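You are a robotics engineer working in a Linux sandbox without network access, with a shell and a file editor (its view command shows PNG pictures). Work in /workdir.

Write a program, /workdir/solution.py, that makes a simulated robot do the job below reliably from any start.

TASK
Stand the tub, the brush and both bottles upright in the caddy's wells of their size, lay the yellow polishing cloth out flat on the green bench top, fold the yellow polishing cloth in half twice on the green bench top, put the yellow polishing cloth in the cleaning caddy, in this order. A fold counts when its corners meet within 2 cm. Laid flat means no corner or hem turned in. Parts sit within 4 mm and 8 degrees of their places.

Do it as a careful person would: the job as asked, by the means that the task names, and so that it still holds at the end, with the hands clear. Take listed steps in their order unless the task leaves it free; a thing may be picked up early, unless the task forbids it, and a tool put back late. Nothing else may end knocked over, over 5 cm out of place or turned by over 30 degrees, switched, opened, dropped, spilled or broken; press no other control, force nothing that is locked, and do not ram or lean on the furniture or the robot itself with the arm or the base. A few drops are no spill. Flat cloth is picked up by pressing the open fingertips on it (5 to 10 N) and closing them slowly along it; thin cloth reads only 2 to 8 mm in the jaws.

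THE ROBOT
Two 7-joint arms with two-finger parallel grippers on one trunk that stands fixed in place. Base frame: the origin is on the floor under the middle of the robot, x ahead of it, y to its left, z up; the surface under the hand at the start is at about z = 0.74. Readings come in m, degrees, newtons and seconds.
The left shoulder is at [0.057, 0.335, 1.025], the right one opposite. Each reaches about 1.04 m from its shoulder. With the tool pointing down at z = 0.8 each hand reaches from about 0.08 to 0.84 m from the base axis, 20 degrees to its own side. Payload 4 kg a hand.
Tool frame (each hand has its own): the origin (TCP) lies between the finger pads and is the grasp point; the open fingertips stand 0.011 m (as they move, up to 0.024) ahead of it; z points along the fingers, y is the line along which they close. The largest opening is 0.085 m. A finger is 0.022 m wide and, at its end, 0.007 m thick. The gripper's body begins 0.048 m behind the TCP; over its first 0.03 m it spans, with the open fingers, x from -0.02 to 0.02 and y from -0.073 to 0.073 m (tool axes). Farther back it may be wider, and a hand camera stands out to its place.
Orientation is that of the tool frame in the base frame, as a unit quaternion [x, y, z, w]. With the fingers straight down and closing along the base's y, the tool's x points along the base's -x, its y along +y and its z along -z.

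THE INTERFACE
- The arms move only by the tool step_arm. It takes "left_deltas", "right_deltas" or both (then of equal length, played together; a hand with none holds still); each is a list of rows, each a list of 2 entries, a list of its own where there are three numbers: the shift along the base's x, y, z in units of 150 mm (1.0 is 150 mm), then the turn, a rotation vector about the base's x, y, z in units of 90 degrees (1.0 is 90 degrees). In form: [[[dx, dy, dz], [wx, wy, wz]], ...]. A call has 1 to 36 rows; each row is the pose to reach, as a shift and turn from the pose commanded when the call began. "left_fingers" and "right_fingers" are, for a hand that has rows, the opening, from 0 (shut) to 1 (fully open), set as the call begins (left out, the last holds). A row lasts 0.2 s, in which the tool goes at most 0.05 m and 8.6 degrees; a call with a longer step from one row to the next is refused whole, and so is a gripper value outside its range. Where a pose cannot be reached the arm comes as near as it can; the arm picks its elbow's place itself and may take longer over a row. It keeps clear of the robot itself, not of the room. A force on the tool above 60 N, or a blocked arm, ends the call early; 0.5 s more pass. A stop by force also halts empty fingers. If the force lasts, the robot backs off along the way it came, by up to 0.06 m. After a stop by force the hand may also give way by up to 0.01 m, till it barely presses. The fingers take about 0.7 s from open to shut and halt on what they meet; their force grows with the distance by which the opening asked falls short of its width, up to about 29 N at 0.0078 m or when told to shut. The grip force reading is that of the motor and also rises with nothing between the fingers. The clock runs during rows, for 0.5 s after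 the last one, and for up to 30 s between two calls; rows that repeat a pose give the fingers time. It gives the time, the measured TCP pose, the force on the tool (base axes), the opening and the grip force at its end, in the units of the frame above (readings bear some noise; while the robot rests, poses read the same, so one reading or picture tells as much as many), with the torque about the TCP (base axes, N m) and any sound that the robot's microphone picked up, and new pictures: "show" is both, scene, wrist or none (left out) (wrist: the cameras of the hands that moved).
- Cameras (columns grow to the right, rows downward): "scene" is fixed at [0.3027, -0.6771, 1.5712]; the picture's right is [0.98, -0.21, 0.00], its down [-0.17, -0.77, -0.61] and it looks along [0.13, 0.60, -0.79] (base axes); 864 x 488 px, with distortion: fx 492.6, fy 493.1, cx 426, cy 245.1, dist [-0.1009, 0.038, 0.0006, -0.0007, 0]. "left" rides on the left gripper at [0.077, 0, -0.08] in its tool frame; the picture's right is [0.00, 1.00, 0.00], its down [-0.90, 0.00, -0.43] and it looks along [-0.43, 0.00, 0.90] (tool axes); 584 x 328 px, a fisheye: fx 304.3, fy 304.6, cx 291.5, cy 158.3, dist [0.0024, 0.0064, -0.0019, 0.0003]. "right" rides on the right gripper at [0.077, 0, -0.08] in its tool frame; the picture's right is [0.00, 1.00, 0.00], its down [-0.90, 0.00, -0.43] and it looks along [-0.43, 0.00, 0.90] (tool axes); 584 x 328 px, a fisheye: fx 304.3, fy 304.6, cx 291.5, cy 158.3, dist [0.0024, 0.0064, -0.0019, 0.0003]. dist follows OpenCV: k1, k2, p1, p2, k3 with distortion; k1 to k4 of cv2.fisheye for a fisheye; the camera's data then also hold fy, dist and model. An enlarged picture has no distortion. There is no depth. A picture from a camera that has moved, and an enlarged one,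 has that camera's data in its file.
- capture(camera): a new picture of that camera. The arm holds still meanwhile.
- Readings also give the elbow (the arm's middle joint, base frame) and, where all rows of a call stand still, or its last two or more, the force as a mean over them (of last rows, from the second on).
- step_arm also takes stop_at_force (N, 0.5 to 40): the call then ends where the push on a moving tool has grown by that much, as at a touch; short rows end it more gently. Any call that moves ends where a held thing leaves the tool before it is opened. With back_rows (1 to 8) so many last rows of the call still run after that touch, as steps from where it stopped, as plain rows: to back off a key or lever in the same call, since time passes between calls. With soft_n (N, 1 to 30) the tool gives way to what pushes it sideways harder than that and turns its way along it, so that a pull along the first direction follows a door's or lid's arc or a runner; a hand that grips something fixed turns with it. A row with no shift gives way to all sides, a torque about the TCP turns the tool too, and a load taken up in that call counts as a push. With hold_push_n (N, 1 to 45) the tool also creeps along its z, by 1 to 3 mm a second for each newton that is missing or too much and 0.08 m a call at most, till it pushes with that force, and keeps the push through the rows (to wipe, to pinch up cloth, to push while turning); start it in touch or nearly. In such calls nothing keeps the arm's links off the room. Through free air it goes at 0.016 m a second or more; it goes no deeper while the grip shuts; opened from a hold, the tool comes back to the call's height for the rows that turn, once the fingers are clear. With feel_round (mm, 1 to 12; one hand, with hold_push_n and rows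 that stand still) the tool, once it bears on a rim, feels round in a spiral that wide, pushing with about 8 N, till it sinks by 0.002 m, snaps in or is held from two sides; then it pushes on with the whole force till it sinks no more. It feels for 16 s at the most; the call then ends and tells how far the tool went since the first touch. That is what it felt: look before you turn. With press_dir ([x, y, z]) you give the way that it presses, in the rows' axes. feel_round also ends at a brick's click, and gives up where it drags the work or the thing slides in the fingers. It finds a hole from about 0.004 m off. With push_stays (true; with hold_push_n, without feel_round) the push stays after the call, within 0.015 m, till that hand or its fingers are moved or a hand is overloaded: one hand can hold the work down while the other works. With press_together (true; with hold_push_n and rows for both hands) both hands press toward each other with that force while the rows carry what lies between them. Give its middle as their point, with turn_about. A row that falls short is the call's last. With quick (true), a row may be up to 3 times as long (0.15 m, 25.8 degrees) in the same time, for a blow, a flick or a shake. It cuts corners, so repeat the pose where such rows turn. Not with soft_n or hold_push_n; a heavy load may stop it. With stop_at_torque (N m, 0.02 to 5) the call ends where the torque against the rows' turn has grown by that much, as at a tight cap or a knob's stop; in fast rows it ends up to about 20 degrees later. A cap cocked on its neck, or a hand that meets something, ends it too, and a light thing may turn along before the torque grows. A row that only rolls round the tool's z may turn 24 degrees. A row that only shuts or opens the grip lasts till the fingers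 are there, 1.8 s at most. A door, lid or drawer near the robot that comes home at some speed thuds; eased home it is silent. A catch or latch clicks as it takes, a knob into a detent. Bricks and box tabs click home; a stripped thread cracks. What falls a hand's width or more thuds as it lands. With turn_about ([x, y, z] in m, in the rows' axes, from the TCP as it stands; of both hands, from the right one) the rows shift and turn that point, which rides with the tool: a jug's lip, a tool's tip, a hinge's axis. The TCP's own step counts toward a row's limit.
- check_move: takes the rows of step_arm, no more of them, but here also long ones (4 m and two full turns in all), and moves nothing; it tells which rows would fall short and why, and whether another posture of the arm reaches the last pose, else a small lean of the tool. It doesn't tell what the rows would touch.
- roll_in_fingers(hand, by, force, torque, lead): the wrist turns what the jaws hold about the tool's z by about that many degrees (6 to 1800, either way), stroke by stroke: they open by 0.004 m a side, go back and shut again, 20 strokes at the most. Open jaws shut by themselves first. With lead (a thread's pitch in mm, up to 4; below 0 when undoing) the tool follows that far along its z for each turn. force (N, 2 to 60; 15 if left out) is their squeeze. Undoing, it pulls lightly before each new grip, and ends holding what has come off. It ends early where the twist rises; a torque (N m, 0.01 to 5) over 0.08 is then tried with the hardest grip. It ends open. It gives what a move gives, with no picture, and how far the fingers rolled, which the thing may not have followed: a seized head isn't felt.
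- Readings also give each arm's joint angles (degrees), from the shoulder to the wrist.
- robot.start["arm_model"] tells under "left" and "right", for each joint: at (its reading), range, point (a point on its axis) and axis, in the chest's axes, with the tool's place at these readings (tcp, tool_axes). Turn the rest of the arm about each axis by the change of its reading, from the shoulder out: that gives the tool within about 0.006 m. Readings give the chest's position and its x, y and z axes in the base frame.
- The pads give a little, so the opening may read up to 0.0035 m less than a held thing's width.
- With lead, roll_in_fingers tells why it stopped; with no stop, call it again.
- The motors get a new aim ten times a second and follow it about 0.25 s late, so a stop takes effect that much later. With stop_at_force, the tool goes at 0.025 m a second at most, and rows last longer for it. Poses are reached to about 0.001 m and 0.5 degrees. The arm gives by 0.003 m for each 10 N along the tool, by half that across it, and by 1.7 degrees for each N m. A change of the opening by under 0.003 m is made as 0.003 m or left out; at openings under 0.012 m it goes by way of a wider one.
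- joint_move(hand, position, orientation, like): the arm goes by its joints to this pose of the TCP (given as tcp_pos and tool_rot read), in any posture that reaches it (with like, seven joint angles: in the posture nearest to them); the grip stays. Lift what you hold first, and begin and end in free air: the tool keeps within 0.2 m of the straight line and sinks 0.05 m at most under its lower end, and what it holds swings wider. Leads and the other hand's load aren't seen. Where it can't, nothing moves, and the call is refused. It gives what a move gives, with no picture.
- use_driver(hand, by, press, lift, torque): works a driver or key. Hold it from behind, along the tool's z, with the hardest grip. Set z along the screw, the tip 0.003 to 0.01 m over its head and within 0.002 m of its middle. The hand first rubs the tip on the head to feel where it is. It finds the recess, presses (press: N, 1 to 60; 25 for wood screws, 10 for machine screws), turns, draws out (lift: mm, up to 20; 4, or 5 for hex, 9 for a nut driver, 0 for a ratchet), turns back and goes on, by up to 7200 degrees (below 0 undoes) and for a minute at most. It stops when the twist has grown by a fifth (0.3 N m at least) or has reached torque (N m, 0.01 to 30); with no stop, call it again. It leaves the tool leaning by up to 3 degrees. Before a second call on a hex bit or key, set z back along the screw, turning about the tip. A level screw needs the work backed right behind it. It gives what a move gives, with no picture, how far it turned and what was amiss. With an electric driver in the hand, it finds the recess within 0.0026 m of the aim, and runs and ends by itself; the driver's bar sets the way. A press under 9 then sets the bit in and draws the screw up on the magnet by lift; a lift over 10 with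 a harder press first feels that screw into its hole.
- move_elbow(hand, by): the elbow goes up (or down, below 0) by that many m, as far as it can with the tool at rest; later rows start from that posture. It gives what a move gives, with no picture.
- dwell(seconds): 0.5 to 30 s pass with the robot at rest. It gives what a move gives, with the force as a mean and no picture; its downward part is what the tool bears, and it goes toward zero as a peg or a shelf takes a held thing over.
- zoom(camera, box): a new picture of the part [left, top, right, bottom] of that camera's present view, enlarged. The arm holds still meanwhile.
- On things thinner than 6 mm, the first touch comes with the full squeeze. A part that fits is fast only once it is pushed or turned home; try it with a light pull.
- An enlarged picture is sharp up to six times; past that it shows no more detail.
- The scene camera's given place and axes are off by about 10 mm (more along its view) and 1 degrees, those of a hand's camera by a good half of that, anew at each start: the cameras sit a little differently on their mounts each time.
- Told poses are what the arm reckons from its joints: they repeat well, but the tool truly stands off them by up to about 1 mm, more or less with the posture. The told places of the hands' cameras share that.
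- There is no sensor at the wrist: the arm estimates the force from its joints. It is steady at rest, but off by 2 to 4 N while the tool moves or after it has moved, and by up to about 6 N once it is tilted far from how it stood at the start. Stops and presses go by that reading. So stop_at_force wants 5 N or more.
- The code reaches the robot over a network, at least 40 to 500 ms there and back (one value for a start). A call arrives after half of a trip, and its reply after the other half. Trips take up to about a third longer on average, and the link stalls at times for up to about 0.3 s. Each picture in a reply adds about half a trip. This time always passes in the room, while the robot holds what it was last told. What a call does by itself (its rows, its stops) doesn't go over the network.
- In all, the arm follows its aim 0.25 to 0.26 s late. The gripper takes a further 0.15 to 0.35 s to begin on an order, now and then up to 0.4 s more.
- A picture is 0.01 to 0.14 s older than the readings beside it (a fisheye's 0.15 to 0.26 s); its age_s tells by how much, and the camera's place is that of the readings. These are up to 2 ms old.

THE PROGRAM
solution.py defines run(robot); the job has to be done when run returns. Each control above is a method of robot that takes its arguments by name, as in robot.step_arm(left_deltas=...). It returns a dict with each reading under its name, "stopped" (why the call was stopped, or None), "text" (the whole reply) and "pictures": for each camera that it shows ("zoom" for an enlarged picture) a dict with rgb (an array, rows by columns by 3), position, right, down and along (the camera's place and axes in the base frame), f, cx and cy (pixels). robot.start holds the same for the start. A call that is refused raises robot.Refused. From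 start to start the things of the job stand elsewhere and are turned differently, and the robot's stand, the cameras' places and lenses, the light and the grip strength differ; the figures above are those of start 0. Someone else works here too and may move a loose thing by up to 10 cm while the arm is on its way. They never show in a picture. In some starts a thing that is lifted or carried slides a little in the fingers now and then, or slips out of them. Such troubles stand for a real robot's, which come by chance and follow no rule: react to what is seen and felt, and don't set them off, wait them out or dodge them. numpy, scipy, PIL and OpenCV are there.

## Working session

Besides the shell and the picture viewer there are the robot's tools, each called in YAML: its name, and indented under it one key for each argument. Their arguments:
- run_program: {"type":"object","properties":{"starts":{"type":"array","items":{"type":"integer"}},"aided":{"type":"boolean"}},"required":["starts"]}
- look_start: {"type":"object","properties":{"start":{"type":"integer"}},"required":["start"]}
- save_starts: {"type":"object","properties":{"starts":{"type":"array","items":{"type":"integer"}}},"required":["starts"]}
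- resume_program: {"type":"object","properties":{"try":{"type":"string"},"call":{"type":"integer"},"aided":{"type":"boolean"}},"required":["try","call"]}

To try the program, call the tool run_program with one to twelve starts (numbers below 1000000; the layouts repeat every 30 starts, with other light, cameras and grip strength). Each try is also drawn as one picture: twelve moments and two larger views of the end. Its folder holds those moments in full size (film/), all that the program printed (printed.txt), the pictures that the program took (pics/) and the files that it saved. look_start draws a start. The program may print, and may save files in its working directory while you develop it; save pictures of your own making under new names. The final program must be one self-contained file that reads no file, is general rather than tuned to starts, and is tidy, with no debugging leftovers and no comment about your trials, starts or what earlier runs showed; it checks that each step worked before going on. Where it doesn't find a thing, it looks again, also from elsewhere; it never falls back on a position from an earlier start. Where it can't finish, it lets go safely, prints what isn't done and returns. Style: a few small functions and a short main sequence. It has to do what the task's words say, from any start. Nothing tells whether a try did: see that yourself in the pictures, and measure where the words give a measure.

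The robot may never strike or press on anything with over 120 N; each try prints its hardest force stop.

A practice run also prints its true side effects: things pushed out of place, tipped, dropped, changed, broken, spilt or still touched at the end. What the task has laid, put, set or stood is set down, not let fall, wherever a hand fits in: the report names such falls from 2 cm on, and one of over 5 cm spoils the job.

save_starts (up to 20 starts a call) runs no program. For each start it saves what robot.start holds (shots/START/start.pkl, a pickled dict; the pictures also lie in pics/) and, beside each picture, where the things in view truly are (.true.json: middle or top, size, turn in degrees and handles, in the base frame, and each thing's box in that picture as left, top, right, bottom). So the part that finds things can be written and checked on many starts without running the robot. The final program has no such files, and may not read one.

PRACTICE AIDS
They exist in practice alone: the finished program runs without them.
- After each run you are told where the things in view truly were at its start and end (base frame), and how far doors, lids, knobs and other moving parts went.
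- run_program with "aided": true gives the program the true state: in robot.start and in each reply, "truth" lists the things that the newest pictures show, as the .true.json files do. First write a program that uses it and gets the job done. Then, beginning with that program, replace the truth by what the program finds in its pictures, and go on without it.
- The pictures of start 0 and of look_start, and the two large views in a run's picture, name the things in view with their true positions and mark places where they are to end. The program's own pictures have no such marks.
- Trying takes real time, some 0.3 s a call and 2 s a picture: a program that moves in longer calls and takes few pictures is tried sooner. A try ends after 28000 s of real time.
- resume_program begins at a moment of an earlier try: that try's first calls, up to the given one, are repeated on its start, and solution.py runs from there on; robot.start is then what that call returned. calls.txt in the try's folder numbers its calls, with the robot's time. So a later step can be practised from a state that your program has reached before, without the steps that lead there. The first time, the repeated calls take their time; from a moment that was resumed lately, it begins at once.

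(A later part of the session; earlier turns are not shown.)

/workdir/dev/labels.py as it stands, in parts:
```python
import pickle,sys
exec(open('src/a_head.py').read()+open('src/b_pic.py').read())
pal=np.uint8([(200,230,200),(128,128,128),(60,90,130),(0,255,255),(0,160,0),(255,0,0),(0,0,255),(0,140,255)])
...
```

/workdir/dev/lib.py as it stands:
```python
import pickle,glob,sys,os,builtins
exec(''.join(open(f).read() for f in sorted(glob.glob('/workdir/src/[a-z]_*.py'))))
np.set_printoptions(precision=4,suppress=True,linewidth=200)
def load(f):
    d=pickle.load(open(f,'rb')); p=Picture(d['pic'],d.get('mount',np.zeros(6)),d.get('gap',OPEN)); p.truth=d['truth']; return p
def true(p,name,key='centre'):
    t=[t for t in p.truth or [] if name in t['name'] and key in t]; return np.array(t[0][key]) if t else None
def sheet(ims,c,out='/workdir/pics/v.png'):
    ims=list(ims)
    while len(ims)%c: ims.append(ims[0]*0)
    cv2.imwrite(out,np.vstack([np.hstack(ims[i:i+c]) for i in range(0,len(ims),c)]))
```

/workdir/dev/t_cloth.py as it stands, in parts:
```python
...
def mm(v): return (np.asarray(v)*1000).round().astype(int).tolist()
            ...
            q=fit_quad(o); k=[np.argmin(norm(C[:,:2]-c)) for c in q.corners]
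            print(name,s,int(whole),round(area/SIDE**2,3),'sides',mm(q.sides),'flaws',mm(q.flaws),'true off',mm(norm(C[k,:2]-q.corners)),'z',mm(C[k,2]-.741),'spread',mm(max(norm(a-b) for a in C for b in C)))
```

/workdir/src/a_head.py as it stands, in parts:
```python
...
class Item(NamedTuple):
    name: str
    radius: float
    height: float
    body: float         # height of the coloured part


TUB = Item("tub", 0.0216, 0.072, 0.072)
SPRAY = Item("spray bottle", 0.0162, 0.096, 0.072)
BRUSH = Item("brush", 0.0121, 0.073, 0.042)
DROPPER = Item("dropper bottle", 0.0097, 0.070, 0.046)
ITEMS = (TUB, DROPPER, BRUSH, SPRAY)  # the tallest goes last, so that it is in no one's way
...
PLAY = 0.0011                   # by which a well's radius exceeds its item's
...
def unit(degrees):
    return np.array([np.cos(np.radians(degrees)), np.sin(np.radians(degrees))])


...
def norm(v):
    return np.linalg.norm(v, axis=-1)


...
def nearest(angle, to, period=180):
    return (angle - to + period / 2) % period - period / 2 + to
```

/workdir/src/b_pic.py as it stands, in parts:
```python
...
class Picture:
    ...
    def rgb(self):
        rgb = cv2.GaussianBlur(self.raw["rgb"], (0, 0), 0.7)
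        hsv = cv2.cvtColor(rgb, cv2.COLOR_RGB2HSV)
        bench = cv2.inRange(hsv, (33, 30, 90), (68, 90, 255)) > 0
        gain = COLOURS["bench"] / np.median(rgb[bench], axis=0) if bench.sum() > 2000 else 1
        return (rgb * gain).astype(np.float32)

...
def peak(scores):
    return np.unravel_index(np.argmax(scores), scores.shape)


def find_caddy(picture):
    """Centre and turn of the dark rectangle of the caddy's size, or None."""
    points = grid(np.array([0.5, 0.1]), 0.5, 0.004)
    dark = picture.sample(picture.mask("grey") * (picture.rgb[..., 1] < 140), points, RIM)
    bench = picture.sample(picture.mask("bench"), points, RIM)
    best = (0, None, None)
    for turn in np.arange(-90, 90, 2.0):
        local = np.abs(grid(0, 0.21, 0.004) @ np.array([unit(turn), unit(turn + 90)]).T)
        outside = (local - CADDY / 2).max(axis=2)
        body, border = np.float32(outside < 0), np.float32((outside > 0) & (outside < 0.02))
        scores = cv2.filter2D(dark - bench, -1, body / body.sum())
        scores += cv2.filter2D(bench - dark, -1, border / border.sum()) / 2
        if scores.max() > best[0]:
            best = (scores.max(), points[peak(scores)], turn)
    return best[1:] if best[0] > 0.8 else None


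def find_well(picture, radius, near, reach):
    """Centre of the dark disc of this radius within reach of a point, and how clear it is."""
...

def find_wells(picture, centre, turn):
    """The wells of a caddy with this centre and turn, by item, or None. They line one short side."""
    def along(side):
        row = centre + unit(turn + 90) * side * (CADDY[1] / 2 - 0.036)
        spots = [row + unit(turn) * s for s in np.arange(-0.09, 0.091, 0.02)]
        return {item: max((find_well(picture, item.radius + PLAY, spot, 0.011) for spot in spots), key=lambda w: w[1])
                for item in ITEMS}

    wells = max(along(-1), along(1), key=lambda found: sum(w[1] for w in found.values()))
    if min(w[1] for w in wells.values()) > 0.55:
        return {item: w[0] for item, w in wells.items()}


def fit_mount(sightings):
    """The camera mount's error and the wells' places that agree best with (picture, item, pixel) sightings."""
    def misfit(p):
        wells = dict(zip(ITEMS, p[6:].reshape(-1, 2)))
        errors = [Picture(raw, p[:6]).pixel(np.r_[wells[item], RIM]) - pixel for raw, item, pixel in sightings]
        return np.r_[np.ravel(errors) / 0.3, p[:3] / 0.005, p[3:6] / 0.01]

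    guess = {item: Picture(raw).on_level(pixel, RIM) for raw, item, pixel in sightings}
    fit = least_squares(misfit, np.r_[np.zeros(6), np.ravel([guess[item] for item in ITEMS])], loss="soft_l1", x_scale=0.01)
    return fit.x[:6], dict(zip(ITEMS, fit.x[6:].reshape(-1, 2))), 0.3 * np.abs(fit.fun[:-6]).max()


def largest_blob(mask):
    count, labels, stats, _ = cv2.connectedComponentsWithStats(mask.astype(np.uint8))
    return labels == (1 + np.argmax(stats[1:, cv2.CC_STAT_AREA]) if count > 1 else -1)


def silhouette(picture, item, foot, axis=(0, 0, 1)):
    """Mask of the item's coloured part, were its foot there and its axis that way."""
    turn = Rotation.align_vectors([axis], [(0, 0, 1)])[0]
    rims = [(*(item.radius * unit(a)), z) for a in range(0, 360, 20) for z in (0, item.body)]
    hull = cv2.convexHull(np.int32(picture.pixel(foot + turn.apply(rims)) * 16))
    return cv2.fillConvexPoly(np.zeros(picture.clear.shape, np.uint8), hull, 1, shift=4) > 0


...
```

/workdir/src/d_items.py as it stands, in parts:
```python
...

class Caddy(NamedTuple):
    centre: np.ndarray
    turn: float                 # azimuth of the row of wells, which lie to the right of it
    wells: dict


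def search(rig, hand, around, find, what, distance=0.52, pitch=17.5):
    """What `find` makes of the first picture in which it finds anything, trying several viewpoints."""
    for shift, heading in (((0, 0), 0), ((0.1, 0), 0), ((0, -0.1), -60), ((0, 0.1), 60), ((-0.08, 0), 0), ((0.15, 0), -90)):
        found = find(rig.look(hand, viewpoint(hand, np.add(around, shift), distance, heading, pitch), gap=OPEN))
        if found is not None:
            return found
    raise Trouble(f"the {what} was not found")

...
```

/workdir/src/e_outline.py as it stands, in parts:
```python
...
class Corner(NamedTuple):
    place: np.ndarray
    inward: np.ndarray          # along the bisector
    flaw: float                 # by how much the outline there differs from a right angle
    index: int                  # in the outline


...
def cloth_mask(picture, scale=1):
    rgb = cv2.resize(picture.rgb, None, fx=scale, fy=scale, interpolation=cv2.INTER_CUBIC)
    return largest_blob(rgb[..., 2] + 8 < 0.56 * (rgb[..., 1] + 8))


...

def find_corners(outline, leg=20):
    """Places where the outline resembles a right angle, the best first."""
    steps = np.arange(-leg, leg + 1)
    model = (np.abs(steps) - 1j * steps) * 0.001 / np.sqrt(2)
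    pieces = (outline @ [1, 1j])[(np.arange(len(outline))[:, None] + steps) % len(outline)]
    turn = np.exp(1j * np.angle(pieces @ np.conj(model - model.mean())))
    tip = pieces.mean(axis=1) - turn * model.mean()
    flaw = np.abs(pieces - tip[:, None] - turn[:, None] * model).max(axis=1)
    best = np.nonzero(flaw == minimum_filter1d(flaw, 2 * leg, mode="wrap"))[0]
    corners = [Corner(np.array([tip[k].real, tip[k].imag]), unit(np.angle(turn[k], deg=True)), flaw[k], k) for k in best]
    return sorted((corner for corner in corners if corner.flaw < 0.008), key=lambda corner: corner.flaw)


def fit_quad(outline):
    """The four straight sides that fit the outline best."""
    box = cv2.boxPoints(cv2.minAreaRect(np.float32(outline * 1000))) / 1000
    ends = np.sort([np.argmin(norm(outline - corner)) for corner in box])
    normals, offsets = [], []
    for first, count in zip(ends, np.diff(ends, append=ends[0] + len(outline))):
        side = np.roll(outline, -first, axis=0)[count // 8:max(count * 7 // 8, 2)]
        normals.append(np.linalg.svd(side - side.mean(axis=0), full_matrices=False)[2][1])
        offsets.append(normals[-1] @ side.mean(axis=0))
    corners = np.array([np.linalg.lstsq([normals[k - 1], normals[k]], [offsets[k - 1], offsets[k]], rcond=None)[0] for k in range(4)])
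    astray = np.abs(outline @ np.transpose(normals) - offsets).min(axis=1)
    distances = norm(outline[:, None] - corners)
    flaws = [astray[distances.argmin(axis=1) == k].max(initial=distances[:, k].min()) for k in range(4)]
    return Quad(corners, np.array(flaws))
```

```bash
cd /workdir; python3 - <<'E'
import re
s=open('src/e_outline.py').read()
s=s.replace('''    return largest_blob(rgb[..., 2] + 8 < 0.56 * (rgb[..., 1] + 8))''','''    yellow = np.uint8(rgb[..., 2] + 8 < 0.54 * (rgb[..., 1] + 8))
    sheen = cv2.dilate(yellow, np.ones((4 * scale + 1,) * 2)) & (rgb[..., 0] > 1.15 * rgb[..., 1])
    return largest_blob(yellow | sheen)''')
open('src/e_outline.py','w').write(s)
s=open('dev/t_cloth.py').read()
s=s.replace("'flaws',mm(q.flaws),","'flaws',mm(q.flaws),'local',[round(1000*float(min([c.flaw for c in find_corners(o) if norm(c.place-x)<.02]+[.009])),1) for x in q.corners],")
open('dev/t_cloth.py','w').write(s)
E
python3 dev/t_cloth.py 016 heap | cut -c1-150;  python3 dev/t_cloth.py 016 pass2 fold1 fold2 | cut -d' ' -f1,2,4-; python3 dev/t_cloth.py 015 pass2 | cut -d' ' -f1,2,4-
```

```text
heap 3 True 0.25 [(2, 0, 0.7, 54), (3, 3, 2.4, 90), (1, 5, 2.6, -140), (0, 27, 2.6, 114), (3, 47, 3.3, 27), (2, 87, 3.5, -23), (1, 42, 4.3, -151), (2,
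heap 4 True 0.25 [(2, 1, 0.8, 51), (3, 2, 2.4, 92), (0, 28, 2.6, 116), (2, 91, 3.1, -33), (1, 7, 3.1, -134), (3, 47, 3.4, 26), (1, 42, 4.3, -150), (2,
heap 5 True 0.25 [(2, 1, 0.8, 53), (3, 1, 2.2, 92), (0, 28, 2.6, 115), (1, 6, 3.1, -141), (3, 46, 3.3, 27), (2, 94, 3.4, -40), (1, 41, 4.3, -151), (2,
heap 6 True 0.25 [(2, 1, 0.8, 53), (3, 1, 2.3, 91), (0, 28, 2.6, 115), (1, 4, 3.0, -144), (2, 93, 3.1, -39), (3, 46, 3.4, 27), (1, 41, 4.3, -151), (2,
heap 7 True 0.25 [(2, 1, 0.8, 52), (3, 0, 2.3, 92), (0, 28, 2.7, 116), (1, 6, 2.7, -136), (2, 90, 3.4, -31), (3, 46, 3.6, 27), (1, 43, 4.3, -153), (2,
heap 8 True 0.24 [(2, 2, 0.8, 55), (3, 1, 2.4, 92), (0, 28, 2.6, 117), (1, 3, 2.8, -150), (2, 89, 3.3, -33), (3, 46, 3.3, 27), (1, 42, 4.4, -150), (2,
heap 9 True 0.25 [(2, 2, 0.8, 54), (3, 1, 2.2, 92), (0, 28, 2.6, 115), (1, 4, 2.8, -144), (2, 89, 3.1, -25), (3, 46, 3.3, 27), (1, 43, 4.4, -156), (2,
heap 11 True 0.25 [(2, 1, 0.7, 53), (3, 1, 2.2, 92), (0, 28, 2.7, 115), (1, 5, 2.9, -142), (2, 93, 3.3, -36), (3, 45, 3.4, 27), (1, 44, 4.3, -156), (2
heap 13 True 0.25 [(2, 2, 0.8, 54), (0, 27, 2.4, 114), (3, 1, 2.5, 92), (1, 8, 2.9, -134), (2, 87, 3.3, -19), (3, 47, 3.4, 28), (1, 41, 4.5, -151), (2
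heap 15 True 0.25 [(2, 1, 0.9, 53), (3, 2, 2.3, 91), (0, 28, 2.6, 114), (1, 6, 3.0, -137), (2, 91, 3.3, -34), (3, 46, 3.6, 28), (1, 43, 4.3, -152), (2
heap 23 True 0.25 [(2, 1, 0.9, 55), (3, 2, 2.3, 92), (0, 28, 2.7, 115), (1, 7, 3.0, -134), (3, 48, 3.4, 26), (2, 93, 3.4, -35), (1, 40, 4.4, -148), (2
heap 24 True 0.25 [(2, 1, 0.9, 52), (3, 1, 2.3, 91), (0, 28, 2.6, 116), (1, 6, 2.9, -137), (2, 87, 3.5, -23), (3, 45, 3.5, 27), (1, 43, 4.3, -152), (2
pass2 3 0.9 sides [282, 297, 279, 321] flaws [2, 13, 9, 5] local [1.0, 2.5, 1.9, 1.5] true off [29, 29, 9, 0] z [8, 15, 0, 0] spread 401
pass2 4 1.016 sides [315, 314, 313, 310] flaws [5, 3, 4, 4] local [1.6, 1.4, 2.1, 1.6] true off [5, 5, 3, 7] z [6, 0, 0, 0] spread 441
pass2 5 1.02 sides [315, 313, 314, 313] flaws [8, 2, 5, 6] local [3.3, 1.3, 2.6, 1.8] true off [15, 4, 5, 6] z [21, 0, 0, 0] spread 439
pass2 6 0.776 sides [322, 292, 302, 209] flaws [8, 8, 18, 15] local [2.5, 3.8, 9.0, 1.1] true off [10, 6, 115, 12] z [16, 0, 2, 0] spread 431
pass2 7 1.012 sides [315, 312, 310, 313] flaws [8, 2, 3, 5] local [2.3, 1.0, 1.7, 1.4] true off [12, 3, 0, 2] z [17, 0, 0, 0] spread 443
pass2 8 1.003 sides [312, 311, 312, 310] flaws [7, 6, 6, 6] local [1.8, 5.5, 1.8, 1.2] true off [5, 3, 4, 1] z [5, 9, 0, 0] spread 436
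pass2 9 1.014 sides [314, 314, 311, 312] flaws [8, 2, 7, 6] local [2.3, 1.2, 1.7, 1.5] true off [10, 3, 6, 3] z [15, 0, 0, 0] spread 438
pass2 11 1.012 sides [315, 310, 311, 312] flaws [8, 3, 4, 5] local [3.4, 0.7, 2.3, 2.3] true off [6, 8, 6, 0] z [0, 5, 0, 0] spread 439
pass2 13 1.016 sides [313, 313, 312, 312] flaws [3, 7, 4, 2] local [1.3, 1.3, 2.3, 1.3] true off [7, 3, 1, 3] z [6, 0, 0, 0] spread 445
pass2 15 1.019 sides [314, 314, 316, 311] flaws [4, 5, 16, 2] local [1.6, 1.2, 9.0, 1.2] true off [4, 3, 24, 2] z [6, 0, 0, 0] spread 444
pass2 23 1.018 sides [314, 315, 315, 309] flaws [9, 4, 4, 4] local [2.7, 1.3, 2.4, 1.3] true off [10, 2, 3, 6] z [6, 0, 0, 0] spread 443
pass2 24 1.015 sides [313, 313, 313, 311] flaws [6, 3, 6, 5] local [1.8, 0.9, 1.0, 1.8] true off [2, 8, 6, 3] z [0, 2, 0, 0] spread 441
fold1 3 0.513 sides [303, 160, 322, 157] flaws [4, 8, 8, 4] local [0.8, 1.3, 1.6, 1.0] true off [148, 8, 6, 150] z [0, 4, 1, 1] spread 321
fold1 4 0.522 sides [317, 158, 318, 158] flaws [4, 6, 4, 4] local [2.1, 1.5, 2.4, 2.0] true off [146, 5, 4, 150] z [0, 0, 0, 1] spread 317
fold1 5 0.526 sides [159, 317, 159, 319] flaws [2, 2, 5, 6] local [1.4, 0.7, 1.1, 2.7] true off [154, 153, 4, 4] z [0, 0, 1, 0] spread 317
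fold1 6 0.516 sides [156, 314, 158, 316] flaws [2, 1, 6, 4] local [1.3, 0.9, 1.7, 1.6] true off [155, 139, 4, 1] z [2, 0, 1, 0] spread 316
fold1 7 0.521 sides [317, 158, 317, 159] flaws [2, 6, 4, 4] local [0.8, 1.7, 1.8, 1.0] true off [150, 4, 2, 153] z [0, 0, 0, 0] spread 318
fold1 8 0.514 sides [156, 316, 158, 316] flaws [3, 4, 7, 5] local [1.1, 2.3, 1.3, 2.3] true off [150, 140, 7, 2] z [1, 0, 7, 0] spread 316
fold1 9 0.521 sides [158, 315, 158, 319] flaws [2, 2, 5, 8] local [1.5, 1.0, 1.7, 3.2] true off [152, 150, 4, 5] z [0, 0, 0, 0] spread 317
fold1 11 0.52 sides [157, 313, 160, 318] flaws [2, 2, 5, 6] local [1.5, 0.8, 0.8, 2.3] true off [154, 149, 8, 3] z [2, 6, 8, 0] spread 316
fold1 13 0.523 sides [158, 318, 158, 318] flaws [3, 1, 5, 5] local [1.3, 1.3, 1.3, 2.2] true off [154, 150, 2, 0] z [0, 0, 0, 0] spread 320
fold1 15 0.53 sides [161, 317, 158, 333] flaws [4, 5, 7, 28] local [2.2, 2.9, 1.4, 9.0] true off [131, 149, 6, 29] z [4, 0, 0, 4] spread 332
fold1 23 0.525 sides [158, 316, 160, 320] flaws [3, 2, 5, 3] local [1.1, 0.8, 1.0, 1.9] true off [154, 152, 4, 1] z [1, 3, 3, 2] spread 316
fold1 24 0.518 sides [158, 313, 158, 318] flaws [3, 3, 5, 5] local [1.2, 0.8, 1.0, 2.2] true off [150, 146, 7, 3] z [0, 2, 4, 0] spread 318
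fold2 3 0.193 sides [185, 70, 169, 168] flaws [13, 8, 15, 10] local [1.5, 9.0, 1.7, 1.6] true off [140, 109, 18, 78] z [0, 0, 4, 0] spread 96
fold2 4 0.275 sides [159, 164, 164, 163] flaws [2, 1, 2, 3] local [0.7, 0.9, 1.0, 2.0] true off [149, 216, 155, 5] z [3, 3, 0, 5] spread 10
fold2 5 0.268 sides [162, 158, 159, 161] flaws [3, 2, 5, 1] local [0.9, 1.4, 3.1, 0.9] true off [217, 146, 5, 154] z [1, 1, 6, 3] spread 12
fold2 6 0.272 sides [162, 157, 166, 163] flaws [3, 2, 10, 2] local [0.8, 1.2, 1.6, 1.5] true off [203, 140, 9, 153] z [13, 0, 12, 14] spread 30
fold2 7 0.286 sides [169, 156, 177, 170] flaws [3, 4, 31, 11] local [2.2, 1.1, 9.0, 1.0] true off [210, 145, 30, 118] z [6, 8, 0, 6] spread 65
fold2 8 0.258 sides [157, 160, 155, 157] flaws [3, 5, 6, 1] local [0.9, 1.1, 3.0, 1.1] true off [204, 140, 5, 145] z [3, 0, 6, 3] spread 15
fold2 9 0.282 sides [160, 155, 180, 170] flaws [4, 2, 26, 7] local [1.6, 1.0, 9.0, 3.0] true off [215, 147, 25, 136] z [0, 0, 0, 7] spread 50
fold2 11 0.286 sides [165, 159, 182, 162] flaws [3, 2, 16, 4] local [1.8, 1.3, 3.5, 1.0] true off [211, 141, 13, 149] z [0, 0, 0, 0] spread 41
fold2 13 0.27 sides [162, 155, 157, 175] flaws [2, 4, 8, 12] local [1.1, 1.5, 3.0, 3.2] true off [210, 141, 5, 146] z [2, 0, 2, 2] spread 35
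fold2 15 0.298 sides [161, 165, 189, 178] flaws [6, 4, 37, 2] local [3.8, 1.3, 9.0, 2.2] true off [199, 144, 40, 138] z [4, 3, 4, 4] spread 57
fold2 23 0.271 sides [163, 160, 161, 160] flaws [3, 2, 3, 2] local [0.8, 1.1, 1.9, 1.0] true off [215, 151, 3, 154] z [0, 1, 8, 0] spread 13
fold2 24 0.263 sides [162, 155, 161, 158] flaws [2, 1, 3, 2] local [1.0, 0.9, 2.0, 1.4] true off [213, 150, 4, 152] z [0, 0, 5, 0] spread 11
pass2 3 0.92 sides [315, 265, 311, 302] flaws [6, 5, 5, 8] local [1.6, 1.9, 1.3, 1.1] true off [10, 6, 6, 14] z [0, 0, 9, 0] spread 433
pass2 4 0.963 sides [310, 296, 312, 301] flaws [6, 11, 5, 3] local [1.8, 3.2, 0.7, 1.7] true off [5, 24, 8, 10] z [0, 0, 9, 1] spread 436
pass2 5 1.014 sides [316, 311, 312, 311] flaws [5, 7, 4, 4] local [1.5, 2.1, 0.7, 2.0] true off [2, 8, 7, 4] z [0, 0, 10, 2] spread 439
pass2 6 1.0 sides [313, 308, 311, 314] flaws [7, 21, 3, 6] local [0.8, 9.0, 0.9, 1.8] true off [19, 37, 3, 8] z [0, 0, 5, 1] spread 427
pass2 7 0.883 sides [298, 264, 319, 290] flaws [5, 22, 8, 16] local [2.0, 9.0, 0.8, 1.8] true off [7, 36, 6, 24] z [0, 0, 2, 0] spread 406
pass2 8 0.99 sides [310, 308, 310, 309] flaws [3, 7, 3, 3] local [1.3, 2.2, 1.0, 2.0] true off [5, 6, 0, 2] z [0, 3, 6, 1] spread 443
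pass2 9 0.994 sides [312, 308, 310, 312] flaws [3, 17, 6, 19] local [1.2, 9.0, 1.7, 9.0] true off [4, 27, 3, 29] z [0, 0, 0, 0] spread 443
pass2 11 0.78 sides [306, 234, 313, 261] flaws [7, 7, 5, 40] local [1.8, 2.7, 1.1, 9.0] true off [40, 10, 4, 70] z [2, 0, 4, 1] spread 371
pass2 15 1.013 sides [315, 308, 313, 313] flaws [11, 2, 4, 3] local [5.1, 1.3, 1.9, 1.3] true off [18, 3, 2, 3] z [22, 0, 0, 5] spread 442
pass2 23 1.018 sides [315, 314, 314, 311] flaws [4, 9, 2, 3] local [1.3, 3.2, 1.0, 2.0] true off [3, 8, 3, 1] z [0, 0, 3, 1] spread 444
pass2 24 1.0 sides [316, 305, 308, 315] flaws [8, 6, 8, 4] local [2.4, 1.2, 1.8, 0.8] true off [2, 20, 7, 3] z [0, 0, 0, 5] spread 433
```

```bash
cd /workdir
grep -h "pic\|RESULT" runs/021_start4/log.txt | cut -c1-220; grep -h "stretch" runs/016_start{4,5,6,7,8,9}/log.txt | cut -c1-400 | sed 's/q\[[^]]*\]//g; s/stopped in row/R/; s/the force on the tool changed.*got//' | grep -v TEXT; grep -h "RESULT span" runs/016_start*/log.txt
```

```text
pic fold2 ([[0.519, -0.431, 0.741], [0.527, -0.428, 0.744], [0.528, -0.433, 0.746], [0.522, -0.434, 0.746]], 0.766, 0.27)
RESULT 4 0.076 10 [-4, 0, 4, 0] [3, -5, -2, 3] [-3, 0, 2, 2]
pic side ([[0.519, -0.431, 0.741], [0.527, -0.428, 0.744], [0.528, -0.433, 0.746], [0.522, -0.434, 0.746]], 0.766, 0.27)
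pic held3z ([[0.476, -0.416, 0.742], [0.483, -0.415, 0.744], [0.483, -0.419, 0.746], [0.472, -0.411, 0.745]], 0.783, 0.2)
RESULT held3 8.8/31 8.0/31 [-41, -40, -41, -51] [-1, 3, 6, -8] [2, -3, -1, 2] [-2, 0, 2, 1]
pic hang3 ([[0.591, 0.003, 0.858], [0.6, 0.006, 0.867], [0.607, 0.011, 0.866], [0.605, 0.009, 0.884]], 0.975, 0.1)
RESULT hang3 3.5/33 7.3/29 [92, 83, 84, 66]
pic down3 ([[0.522, 0.001, 0.747], [0.519, 0.002, 0.751], [0.524, 0.003, 0.754], [0.514, 0.004, 0.755]], 0.785, 0.18)
RESULT down3 12 [2, -1, 4, -6] [1, 1, -1, -1] [-5, -1, 2, 3]
pic open3 ([[0.527, 0.001, 0.747], [0.525, 0.002, 0.751], [0.53, 0.003, 0.753], [0.52, 0.002, 0.754]], 0.781, 0.25)
RESULT open3 10 [1, -1, 4, -6] [1, 0, -1, 0] [-4, 0, 2, 3]
pic end ([[0.527, 0.001, 0.747], [0.525, 0.002, 0.751], [0.53, 0.003, 0.753], [0.52, 0.002, 0.755]], 0.781, 0.25)
RESULT end 11 [1, -1, 4, -6] [1, 0, -1, 0] [-4, 0, 2, 4] 0.781 0.25
[  81 t=30.4] stretch R 8 (right hand):   l: [ 0.4326 -0.1611  1.0907] [-1. 12. -4.] F[1.3, -1.5, 0.6] gap 0.0109 gf 32.8   r: [ 0.4359 -0.4153  1.0902] [ 0. 10.  0.] F[0.1, 3.3, 0.8] gap 0.0024 gf 32.9 q[-39, 3, -25, 92, -2, 
[  86 t=32.3] stretch R 8 (left hand):   l: [ 0.4345 -0.0533  1.0902] [-0. 10. -0.] F[1.4, -3.2, -2.0] gap 0.0024 gf 43.3   r: [ 0.4351 -0.3086  1.0903] [ 0. 10.  0.] F[-0.2, 1.0, -0.7] gap 0.0015 gf 42.8 q[-2, 1, -6, 94, 0, 7
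[  83 t=32.4] stretch R 6 (left hand):   l: [ 0.433  -0.0546  1.0893] [-0. 10. -1.] F[-1.0, -2.8, -1.9] gap 0.0032 gf 19.7   r: [ 0.4358 -0.286   1.0908] [ 0. 10.  0.] F[1.9, 5.1, -0.6] gap 0.0029 gf 19.7 q[0, 1, -7, 94, 1, 75
[  93 t=32.6] stretch R 5 (right hand):   l: [ 0.4337 -0.0722  1.0894] [-0. 10. -1.] F[0.7, -3.9, 0.0] gap 0.0029 gf 33.2   r: [ 0.4352 -0.2944  1.09  ] [-0. 10.  0.] F[0.8, 4.5, -0.5] gap 0.0024 gf 33.1 q[-8, 1, -14, 94, 1, 7
[  88 t=32.1] stretch R 9 (left hand):   l: [ 0.4589 -0.0607  1.0909] [-1. 10. -1.] F[1.2, -2.9, 0.4] gap 0.0024 gf 38.4   r: [ 0.4603 -0.3189  1.0905] [ 0. 10.  1.] F[0.1, 2.5, 1.2] gap 0.002 gf 38.2 q[-14, 4, -17, 90, 1, 75,
[  91 t=32.8] stretch R 8 (left hand):   l: [ 0.4337 -0.0661  1.0897] [ 0. 10. -0.] F[1.8, -5.1, -0.4] gap 0.0022 gf 34.6   r: [ 0.4351 -0.3219  1.0902] [-0. 10.  0.] F[-0.3, 1.9, -1.4] gap 0.0015 gf 35.2 q[-45, 2, -48, 93, 2,
RESULT span 11.2/22 2.4/23 256 [261, -12, 25, 201]
RESULT span 11.2/23 2.8/23 235 [261, 1, 27, 207]
RESULT span 11.1/23 2.2/23 247 [261, 2, 22, 219]
RESULT span 2.4/43 2.4/43 245 [258, -20, 17, 197]
RESULT span 2.8/23 2.0/23 250 [257, 15, 31, 214]
RESULT span 10.8/26 1.9/27 195 [257, 1, 18, 200]
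RESULT span 10.5/33 2.4/33 250 [258, 1, 12, 196]
RESULT span 2.4/43 1.5/43 250 [258, -2, 42, 219]
RESULT span 2.9/19 2.6/20 228 [258, -2, 25, 201]
RESULT span 2.9/33 2.4/33 218 [258, -1, 16, 202]
RESULT span 2.4/39 2.0/39 255 [252, 8, 35, 217]
RESULT span 2.2/35 1.5/34 251 [255, -2, 42, 219]
```

```bash
cd /workdir; python3 - <<'E'
import pickle,cv2,numpy as np
ims=[]
for n in ('held3z','hang3','down3','open3','end'):
    p=pickle.load(open(f'runs/021_start4/{n}.pkl','rb'))['pic']['rgb'][...,::-1]; ims.append(cv2.resize(p,(int(p.shape[1]*300/p.shape[0]),300)))
im=np.hstack(ims); cv2.imwrite('pics/v.png',cv2.resize(im,None,fx=.8,fy=.8))
E
ls runs/021_start4/film runs/025_start42/film
```

```text
runs/021_start4/film:
00_169s.png
01_169s.png
02_184s.png
03_184s.png
04_195s.png
05_195s.png
06_208s.png
07_208s.png
08_223s.png
09_223s.png
10_227s.png
11_227s.png

runs/025_start42/film:
00_0s.png
01_16s.png
02_32s.png
03_48s.png
04_60s.png
05_88s.png
06_101s.png
07_113s.png
08_126s.png
09_141s.png
10_158s.png
11_178s.png
```

View /workdir/pics/v.png

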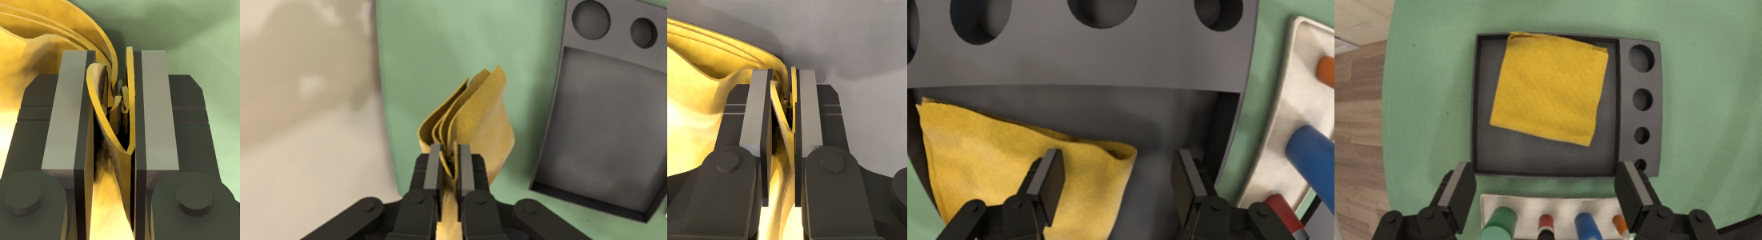

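```bash
cd /workdir; python3 - <<'E'
s=open('src/a_head.py').read()
s=s.replace('''    body: float         # height of the coloured part
''','''    body: float         # height of the coloured part
    well: float         # place of its well along the caddy's row
''')
s=s.replace('0.072, 0.072)','0.072, 0.072, 0.0755)').replace('0.096, 0.072)','0.096, 0.072, 0.0115)').replace('0.073, 0.042)','0.073, 0.042, -0.0425)').replace('0.070, 0.046)','0.070, 0.046, -0.0885)')
open('src/a_head.py','w').write(s)

s=open('src/b_pic.py').read()
s=s.replace('''def find_caddy(picture):
    """Centre and turn of the dark rectangle of the caddy's size, or None."""''','''class Caddy(NamedTuple):
    centre: np.ndarray
    turn: float                 # azimuth of the row of wells, which lies to the right

    def place(self, along, left):
        return self.centre + along * unit(self.turn) + left * unit(self.turn + 90)

    def well(self, item):
        return self.place(item.well, -0.11)


def find_caddy(picture, facing=0):
    """The dark rectangle of the caddy's size, turned about that way, or None."""''')
s=s.replace('''            best = (scores.max(), points[peak(scores)], turn)
    return best[1:] if best[0] > 0.8 else None''','''            best = (scores.max(), Caddy(points[peak(scores)], nearest(turn, facing)))
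    return best[1]''').replace("best = (0, None, None)","best = (0.7, None)")
a=s.index('def find_wells'); b=s.index('def fit_mount')
s=s[:a]+'''def find_empty_caddy(picture):
    """The caddy, turned so that its four empty wells are where they belong, or None."""
    found = find_caddy(picture)
    for caddy in (found, found._replace(turn=found.turn + 180)) if found else ():
        if all(find_well(picture, item.radius + PLAY, caddy.well(item), 0.018)[1] > 0.6 for item in ITEMS):
            return caddy


'''+s[b:]
s=s.replace("return fit.x[:6], dict(zip(ITEMS, fit.x[6:].reshape(-1, 2))), 0.3 * np.abs(fit.fun[:-6]).max()","return fit.x[:6], 0.3 * np.abs(fit.fun[:-6]).max()")
s=s.replace('''"""The camera mount's error and the wells' places that agree best with (picture, item, pixel) sightings."""''','''"""The camera mount's error that agrees best with (picture, item, pixel) sightings of wells, and the misfit."""''')
s=s.replace('''def silhouette(picture, item, foot, axis=(0, 0, 1)):
    """Mask of the item's coloured part, were its foot there and its axis that way."""
    turn = Rotation.align_vectors([axis], [(0, 0, 1)])[0]
    rims = [(*(item.radius * unit(a)), z) for a in range(0, 360, 20) for z in (0, item.body)]''','''def silhouette(picture, item, foot, axis=(0, 0, 1), sunk=0):
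    """Mask of the item's coloured part, were its foot there, its axis that way and so much of it hidden."""
    turn = Rotation.align_vectors([axis], [(0, 0, 1)])[0]
    rims = [(*(item.radius * unit(a)), z) for a in range(0, 360, 20) for z in (sunk, item.body)]''')
open('src/b_pic.py','w').write(s)

s=open('src/e_outline.py').read()
a=s.index('def find_corners'); b=s.index('def fit_quad')
s=s[:a]+'''def find_corners(outline, leg=20):
    """Places where two straight edges of the outline meet at about a right angle, the neatest first."""
    steps = np.arange(-leg, leg + 1)
    pieces = (outline @ [1, 1j])[(np.arange(len(outline))[:, None] + steps) % len(outline)]
    fits = []
    for angle in (80, 90, 100, 110):
        model = 0.001 * np.abs(steps) * np.exp(-0.5j * np.radians(angle) * np.sign(steps))
        turn = np.exp(1j * np.angle(pieces @ np.conj(model - model.mean())))
        tip = pieces.mean(axis=1) - turn * model.mean()
        flaw = np.abs(pieces - tip[:, None] - turn[:, None] * model).max(axis=1) + 2e-5 * abs(angle - 90)
        fits.append([flaw, tip.real, tip.imag, turn.real, turn.imag])
    fits = np.array(fits)
    fits = fits[fits[:, 0].argmin(axis=0), :, np.arange(len(outline))]
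    best = np.nonzero(fits[:, 0] == minimum_filter1d(fits[:, 0], 2 * leg, mode="wrap"))[0]
    return [Corner(fits[k, 1:3], fits[k, 3:], fits[k, 0], k) for k in best[np.argsort(fits[best, 0])] if fits[k, 0] < 0.008]


'''+s[b:]
s=s.replace("# by how much the outline there differs from a right angle","# by how much the outline there differs from a neat corner")
open('src/e_outline.py','w').write(s)
E
python3 dev/t_cloth.py 016 heap pass1| cut -c1-130;  python3 dev/t_cloth.py 016 pass2  | cut -d' ' -f1,2,4-
```

```text
heap 3 True 0.25 [(2, 0, 0.7, 54), (3, 2, 1.0, 93), (3, 46, 1.7, 27), (1, 6, 1.7, -140), (0, 27, 2.1, 114), (2, 86, 2.5, -23), (1,
heap 4 True 0.25 [(2, 1, 0.8, 51), (3, 2, 0.9, 92), (3, 45, 1.8, 29), (0, 27, 2.0, 113), (2, 91, 2.1, -33), (1, 7, 2.2, -134), (1,
heap 5 True 0.25 [(2, 1, 0.8, 53), (3, 1, 1.0, 92), (3, 46, 2.0, 27), (1, 6, 2.1, -141), (0, 27, 2.1, 115), (2, 93, 2.5, -40), (1,
heap 6 True 0.25 [(2, 1, 0.8, 53), (3, 2, 1.1, 94), (3, 45, 1.8, 27), (1, 5, 2.0, -144), (2, 92, 2.1, -39), (0, 27, 2.2, 112), (1,
heap 7 True 0.25 [(2, 1, 0.8, 52), (3, 1, 1.0, 92), (1, 7, 1.8, -136), (3, 46, 1.9, 25), (0, 27, 2.1, 113), (2, 90, 2.4, -31), (1,
heap 8 True 0.24 [(2, 2, 0.8, 55), (3, 2, 1.0, 92), (3, 44, 1.8, 29), (1, 4, 2.0, -153), (0, 26, 2.1, 114), (2, 89, 2.3, -33), (1,
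heap 9 True 0.25 [(2, 2, 0.8, 54), (3, 2, 1.1, 92), (3, 45, 1.9, 30), (1, 4, 1.9, -144), (0, 27, 2.1, 112), (2, 88, 2.1, -25), (1,
heap 11 True 0.25 [(2, 1, 0.7, 53), (3, 2, 1.1, 92), (3, 43, 1.7, 30), (1, 5, 1.9, -142), (0, 27, 2.2, 115), (2, 92, 2.3, -36), (1
heap 13 True 0.25 [(2, 2, 0.8, 54), (3, 3, 1.1, 92), (0, 27, 1.9, 114), (1, 8, 2.0, -134), (3, 47, 2.0, 25), (2, 86, 2.3, -19), (1
heap 15 True 0.25 [(2, 1, 0.9, 53), (3, 2, 1.0, 91), (3, 46, 1.9, 26), (1, 6, 2.0, -137), (0, 27, 2.1, 114), (2, 91, 2.4, -34), (1
heap 23 True 0.25 [(2, 1, 0.9, 55), (3, 3, 1.0, 92), (3, 46, 1.7, 28), (1, 7, 2.0, -134), (0, 27, 2.1, 112), (2, 92, 2.5, -35), (1
heap 24 True 0.25 [(2, 1, 0.9, 52), (3, 0, 1.1, 94), (1, 6, 1.9, -137), (3, 44, 2.0, 27), (0, 27, 2.0, 114), (2, 86, 2.5, -23), (1
pass1 3 True 0.61 [(0, 28, 1.1, -34), (2, 25, 1.2, 157), (3, 2, 1.2, 67), (1, 37, 2.5, -159), (1, 10, 2.9, -93), (1, 95, 5.2, 145)
pass1 4 True 0.74 [(0, 5, 0.9, -36), (2, 25, 1.0, 151), (3, 1, 1.2, 66), (1, 13, 3.5, -122), (2, 45, 5.7, 170), (2, 117, 6.1, -176
pass1 5 True 0.77 [(0, 3, 0.8, -47), (3, 0, 1.3, 51), (2, 72, 2.4, 163), (1, 26, 2.6, -113), (1, 28, 3.1, -108), (2, 79, 6.4, 169)
pass1 6 True 0.63 [(0, 3, 1.0, -45), (1, 15, 1.0, -124), (1, 38, 2.5, -108), (3, 75, 3.0, 46), (2, 33, 3.1, -170), (1, 56, 4.6, -1
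pass1 7 True 0.72 [(0, 4, 0.9, -46), (2, 3, 1.0, 58), (3, 2, 1.2, 63), (1, 12, 1.3, -111), (2, 71, 2.8, -169), (1, 33, 2.8, -114),
pass1 8 True 0.75 [(0, 3, 0.9, -44), (3, 3, 1.2, 52), (2, 58, 1.6, 166), (1, 28, 2.0, -132), (1, 27, 2.4, -107), (2, 70, 6.3, 169)
pass1 9 True 0.76 [(0, 3, 0.9, -46), (1, 13, 1.3, -110), (2, 63, 1.8, 155), (3, 21, 3.1, 74), (3, 17, 3.1, 32), (1, 29, 3.3, -106)
pass1 11 True 0.74 [(0, 3, 0.7, -39), (2, 43, 1.1, 161), (3, 3, 1.3, 64), (1, 25, 3.4, -96), (1, 34, 3.6, -158), (1, 12, 3.6, -119
pass1 13 True 0.75 [(0, 1, 1.1, -44), (3, 3, 1.3, 61), (2, 61, 1.6, 166), (2, 7, 2.9, 93), (1, 20, 2.9, -105), (1, 35, 2.9, -156),
pass1 15 True 0.75 [(0, 3, 1.0, -44), (2, 23, 1.6, 145), (1, 21, 2.5, -104), (1, 35, 2.7, -158), (3, 20, 3.2, 37), (3, 23, 3.3, 78
pass1 23 True 0.73 [(2, 32, 0.8, 136), (0, 1, 0.8, -39), (3, 4, 1.2, 62), (1, 13, 1.8, -99), (1, 34, 2.5, 170), (1, 31, 2.6, -101)
pass1 24 True 0.76 [(0, 4, 0.8, -47), (3, 1, 1.1, 56), (2, 45, 2.4, 139), (1, 33, 3.7, -132), (1, 22, 4.0, -98), (2, 20, 6.2, 104)
pass2 3 0.9 sides [282, 297, 279, 321] flaws [2, 13, 9, 5] local [1.0, 1.5, 1.4, 1.0] true off [29, 29, 9, 0] z [8, 15, 0, 0] spread 401
pass2 4 1.016 sides [315, 314, 313, 310] flaws [5, 3, 4, 4] local [1.2, 1.0, 1.7, 0.9] true off [5, 5, 3, 7] z [6, 0, 0, 0] spread 441
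pass2 5 1.02 sides [315, 313, 314, 313] flaws [8, 2, 5, 6] local [1.3, 1.2, 1.6, 1.2] true off [15, 4, 5, 6] z [21, 0, 0, 0] spread 439
pass2 6 0.776 sides [322, 292, 302, 209] flaws [8, 8, 18, 15] local [1.2, 2.7, 9.0, 0.8] true off [10, 6, 115, 12] z [16, 0, 2, 0] spread 431
pass2 7 1.012 sides [315, 312, 310, 313] flaws [8, 2, 3, 5] local [1.2, 1.0, 1.1, 1.0] true off [12, 3, 0, 2] z [17, 0, 0, 0] spread 443
pass2 8 1.003 sides [312, 311, 312, 310] flaws [7, 6, 6, 6] local [1.2, 4.3, 1.8, 1.0] true off [5, 3, 4, 1] z [5, 9, 0, 0] spread 436
pass2 9 1.014 sides [314, 314, 311, 312] flaws [8, 2, 7, 6] local [1.5, 1.2, 1.7, 0.9] true off [10, 3, 6, 3] z [15, 0, 0, 0] spread 438
pass2 11 1.012 sides [315, 310, 311, 312] flaws [8, 3, 4, 5] local [2.3, 0.7, 1.7, 1.1] true off [6, 8, 6, 0] z [0, 5, 0, 0] spread 439
pass2 13 1.016 sides [313, 313, 312, 312] flaws [3, 7, 4, 2] local [1.0, 0.8, 1.8, 1.0] true off [7, 3, 1, 3] z [6, 0, 0, 0] spread 445
pass2 15 1.019 sides [314, 314, 316, 311] flaws [4, 5, 16, 2] local [1.1, 1.0, 2.3, 1.1] true off [4, 3, 24, 2] z [6, 0, 0, 0] spread 444
pass2 23 1.018 sides [314, 315, 315, 309] flaws [9, 4, 4, 4] local [1.6, 1.2, 1.7, 1.0] true off [10, 2, 3, 6] z [6, 0, 0, 0] spread 443
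pass2 24 1.015 sides [313, 313, 313, 311] flaws [6, 3, 6, 5] local [1.3, 0.9, 1.0, 1.3] true off [2, 8, 6, 3] z [0, 2, 0, 0] spread 441
```

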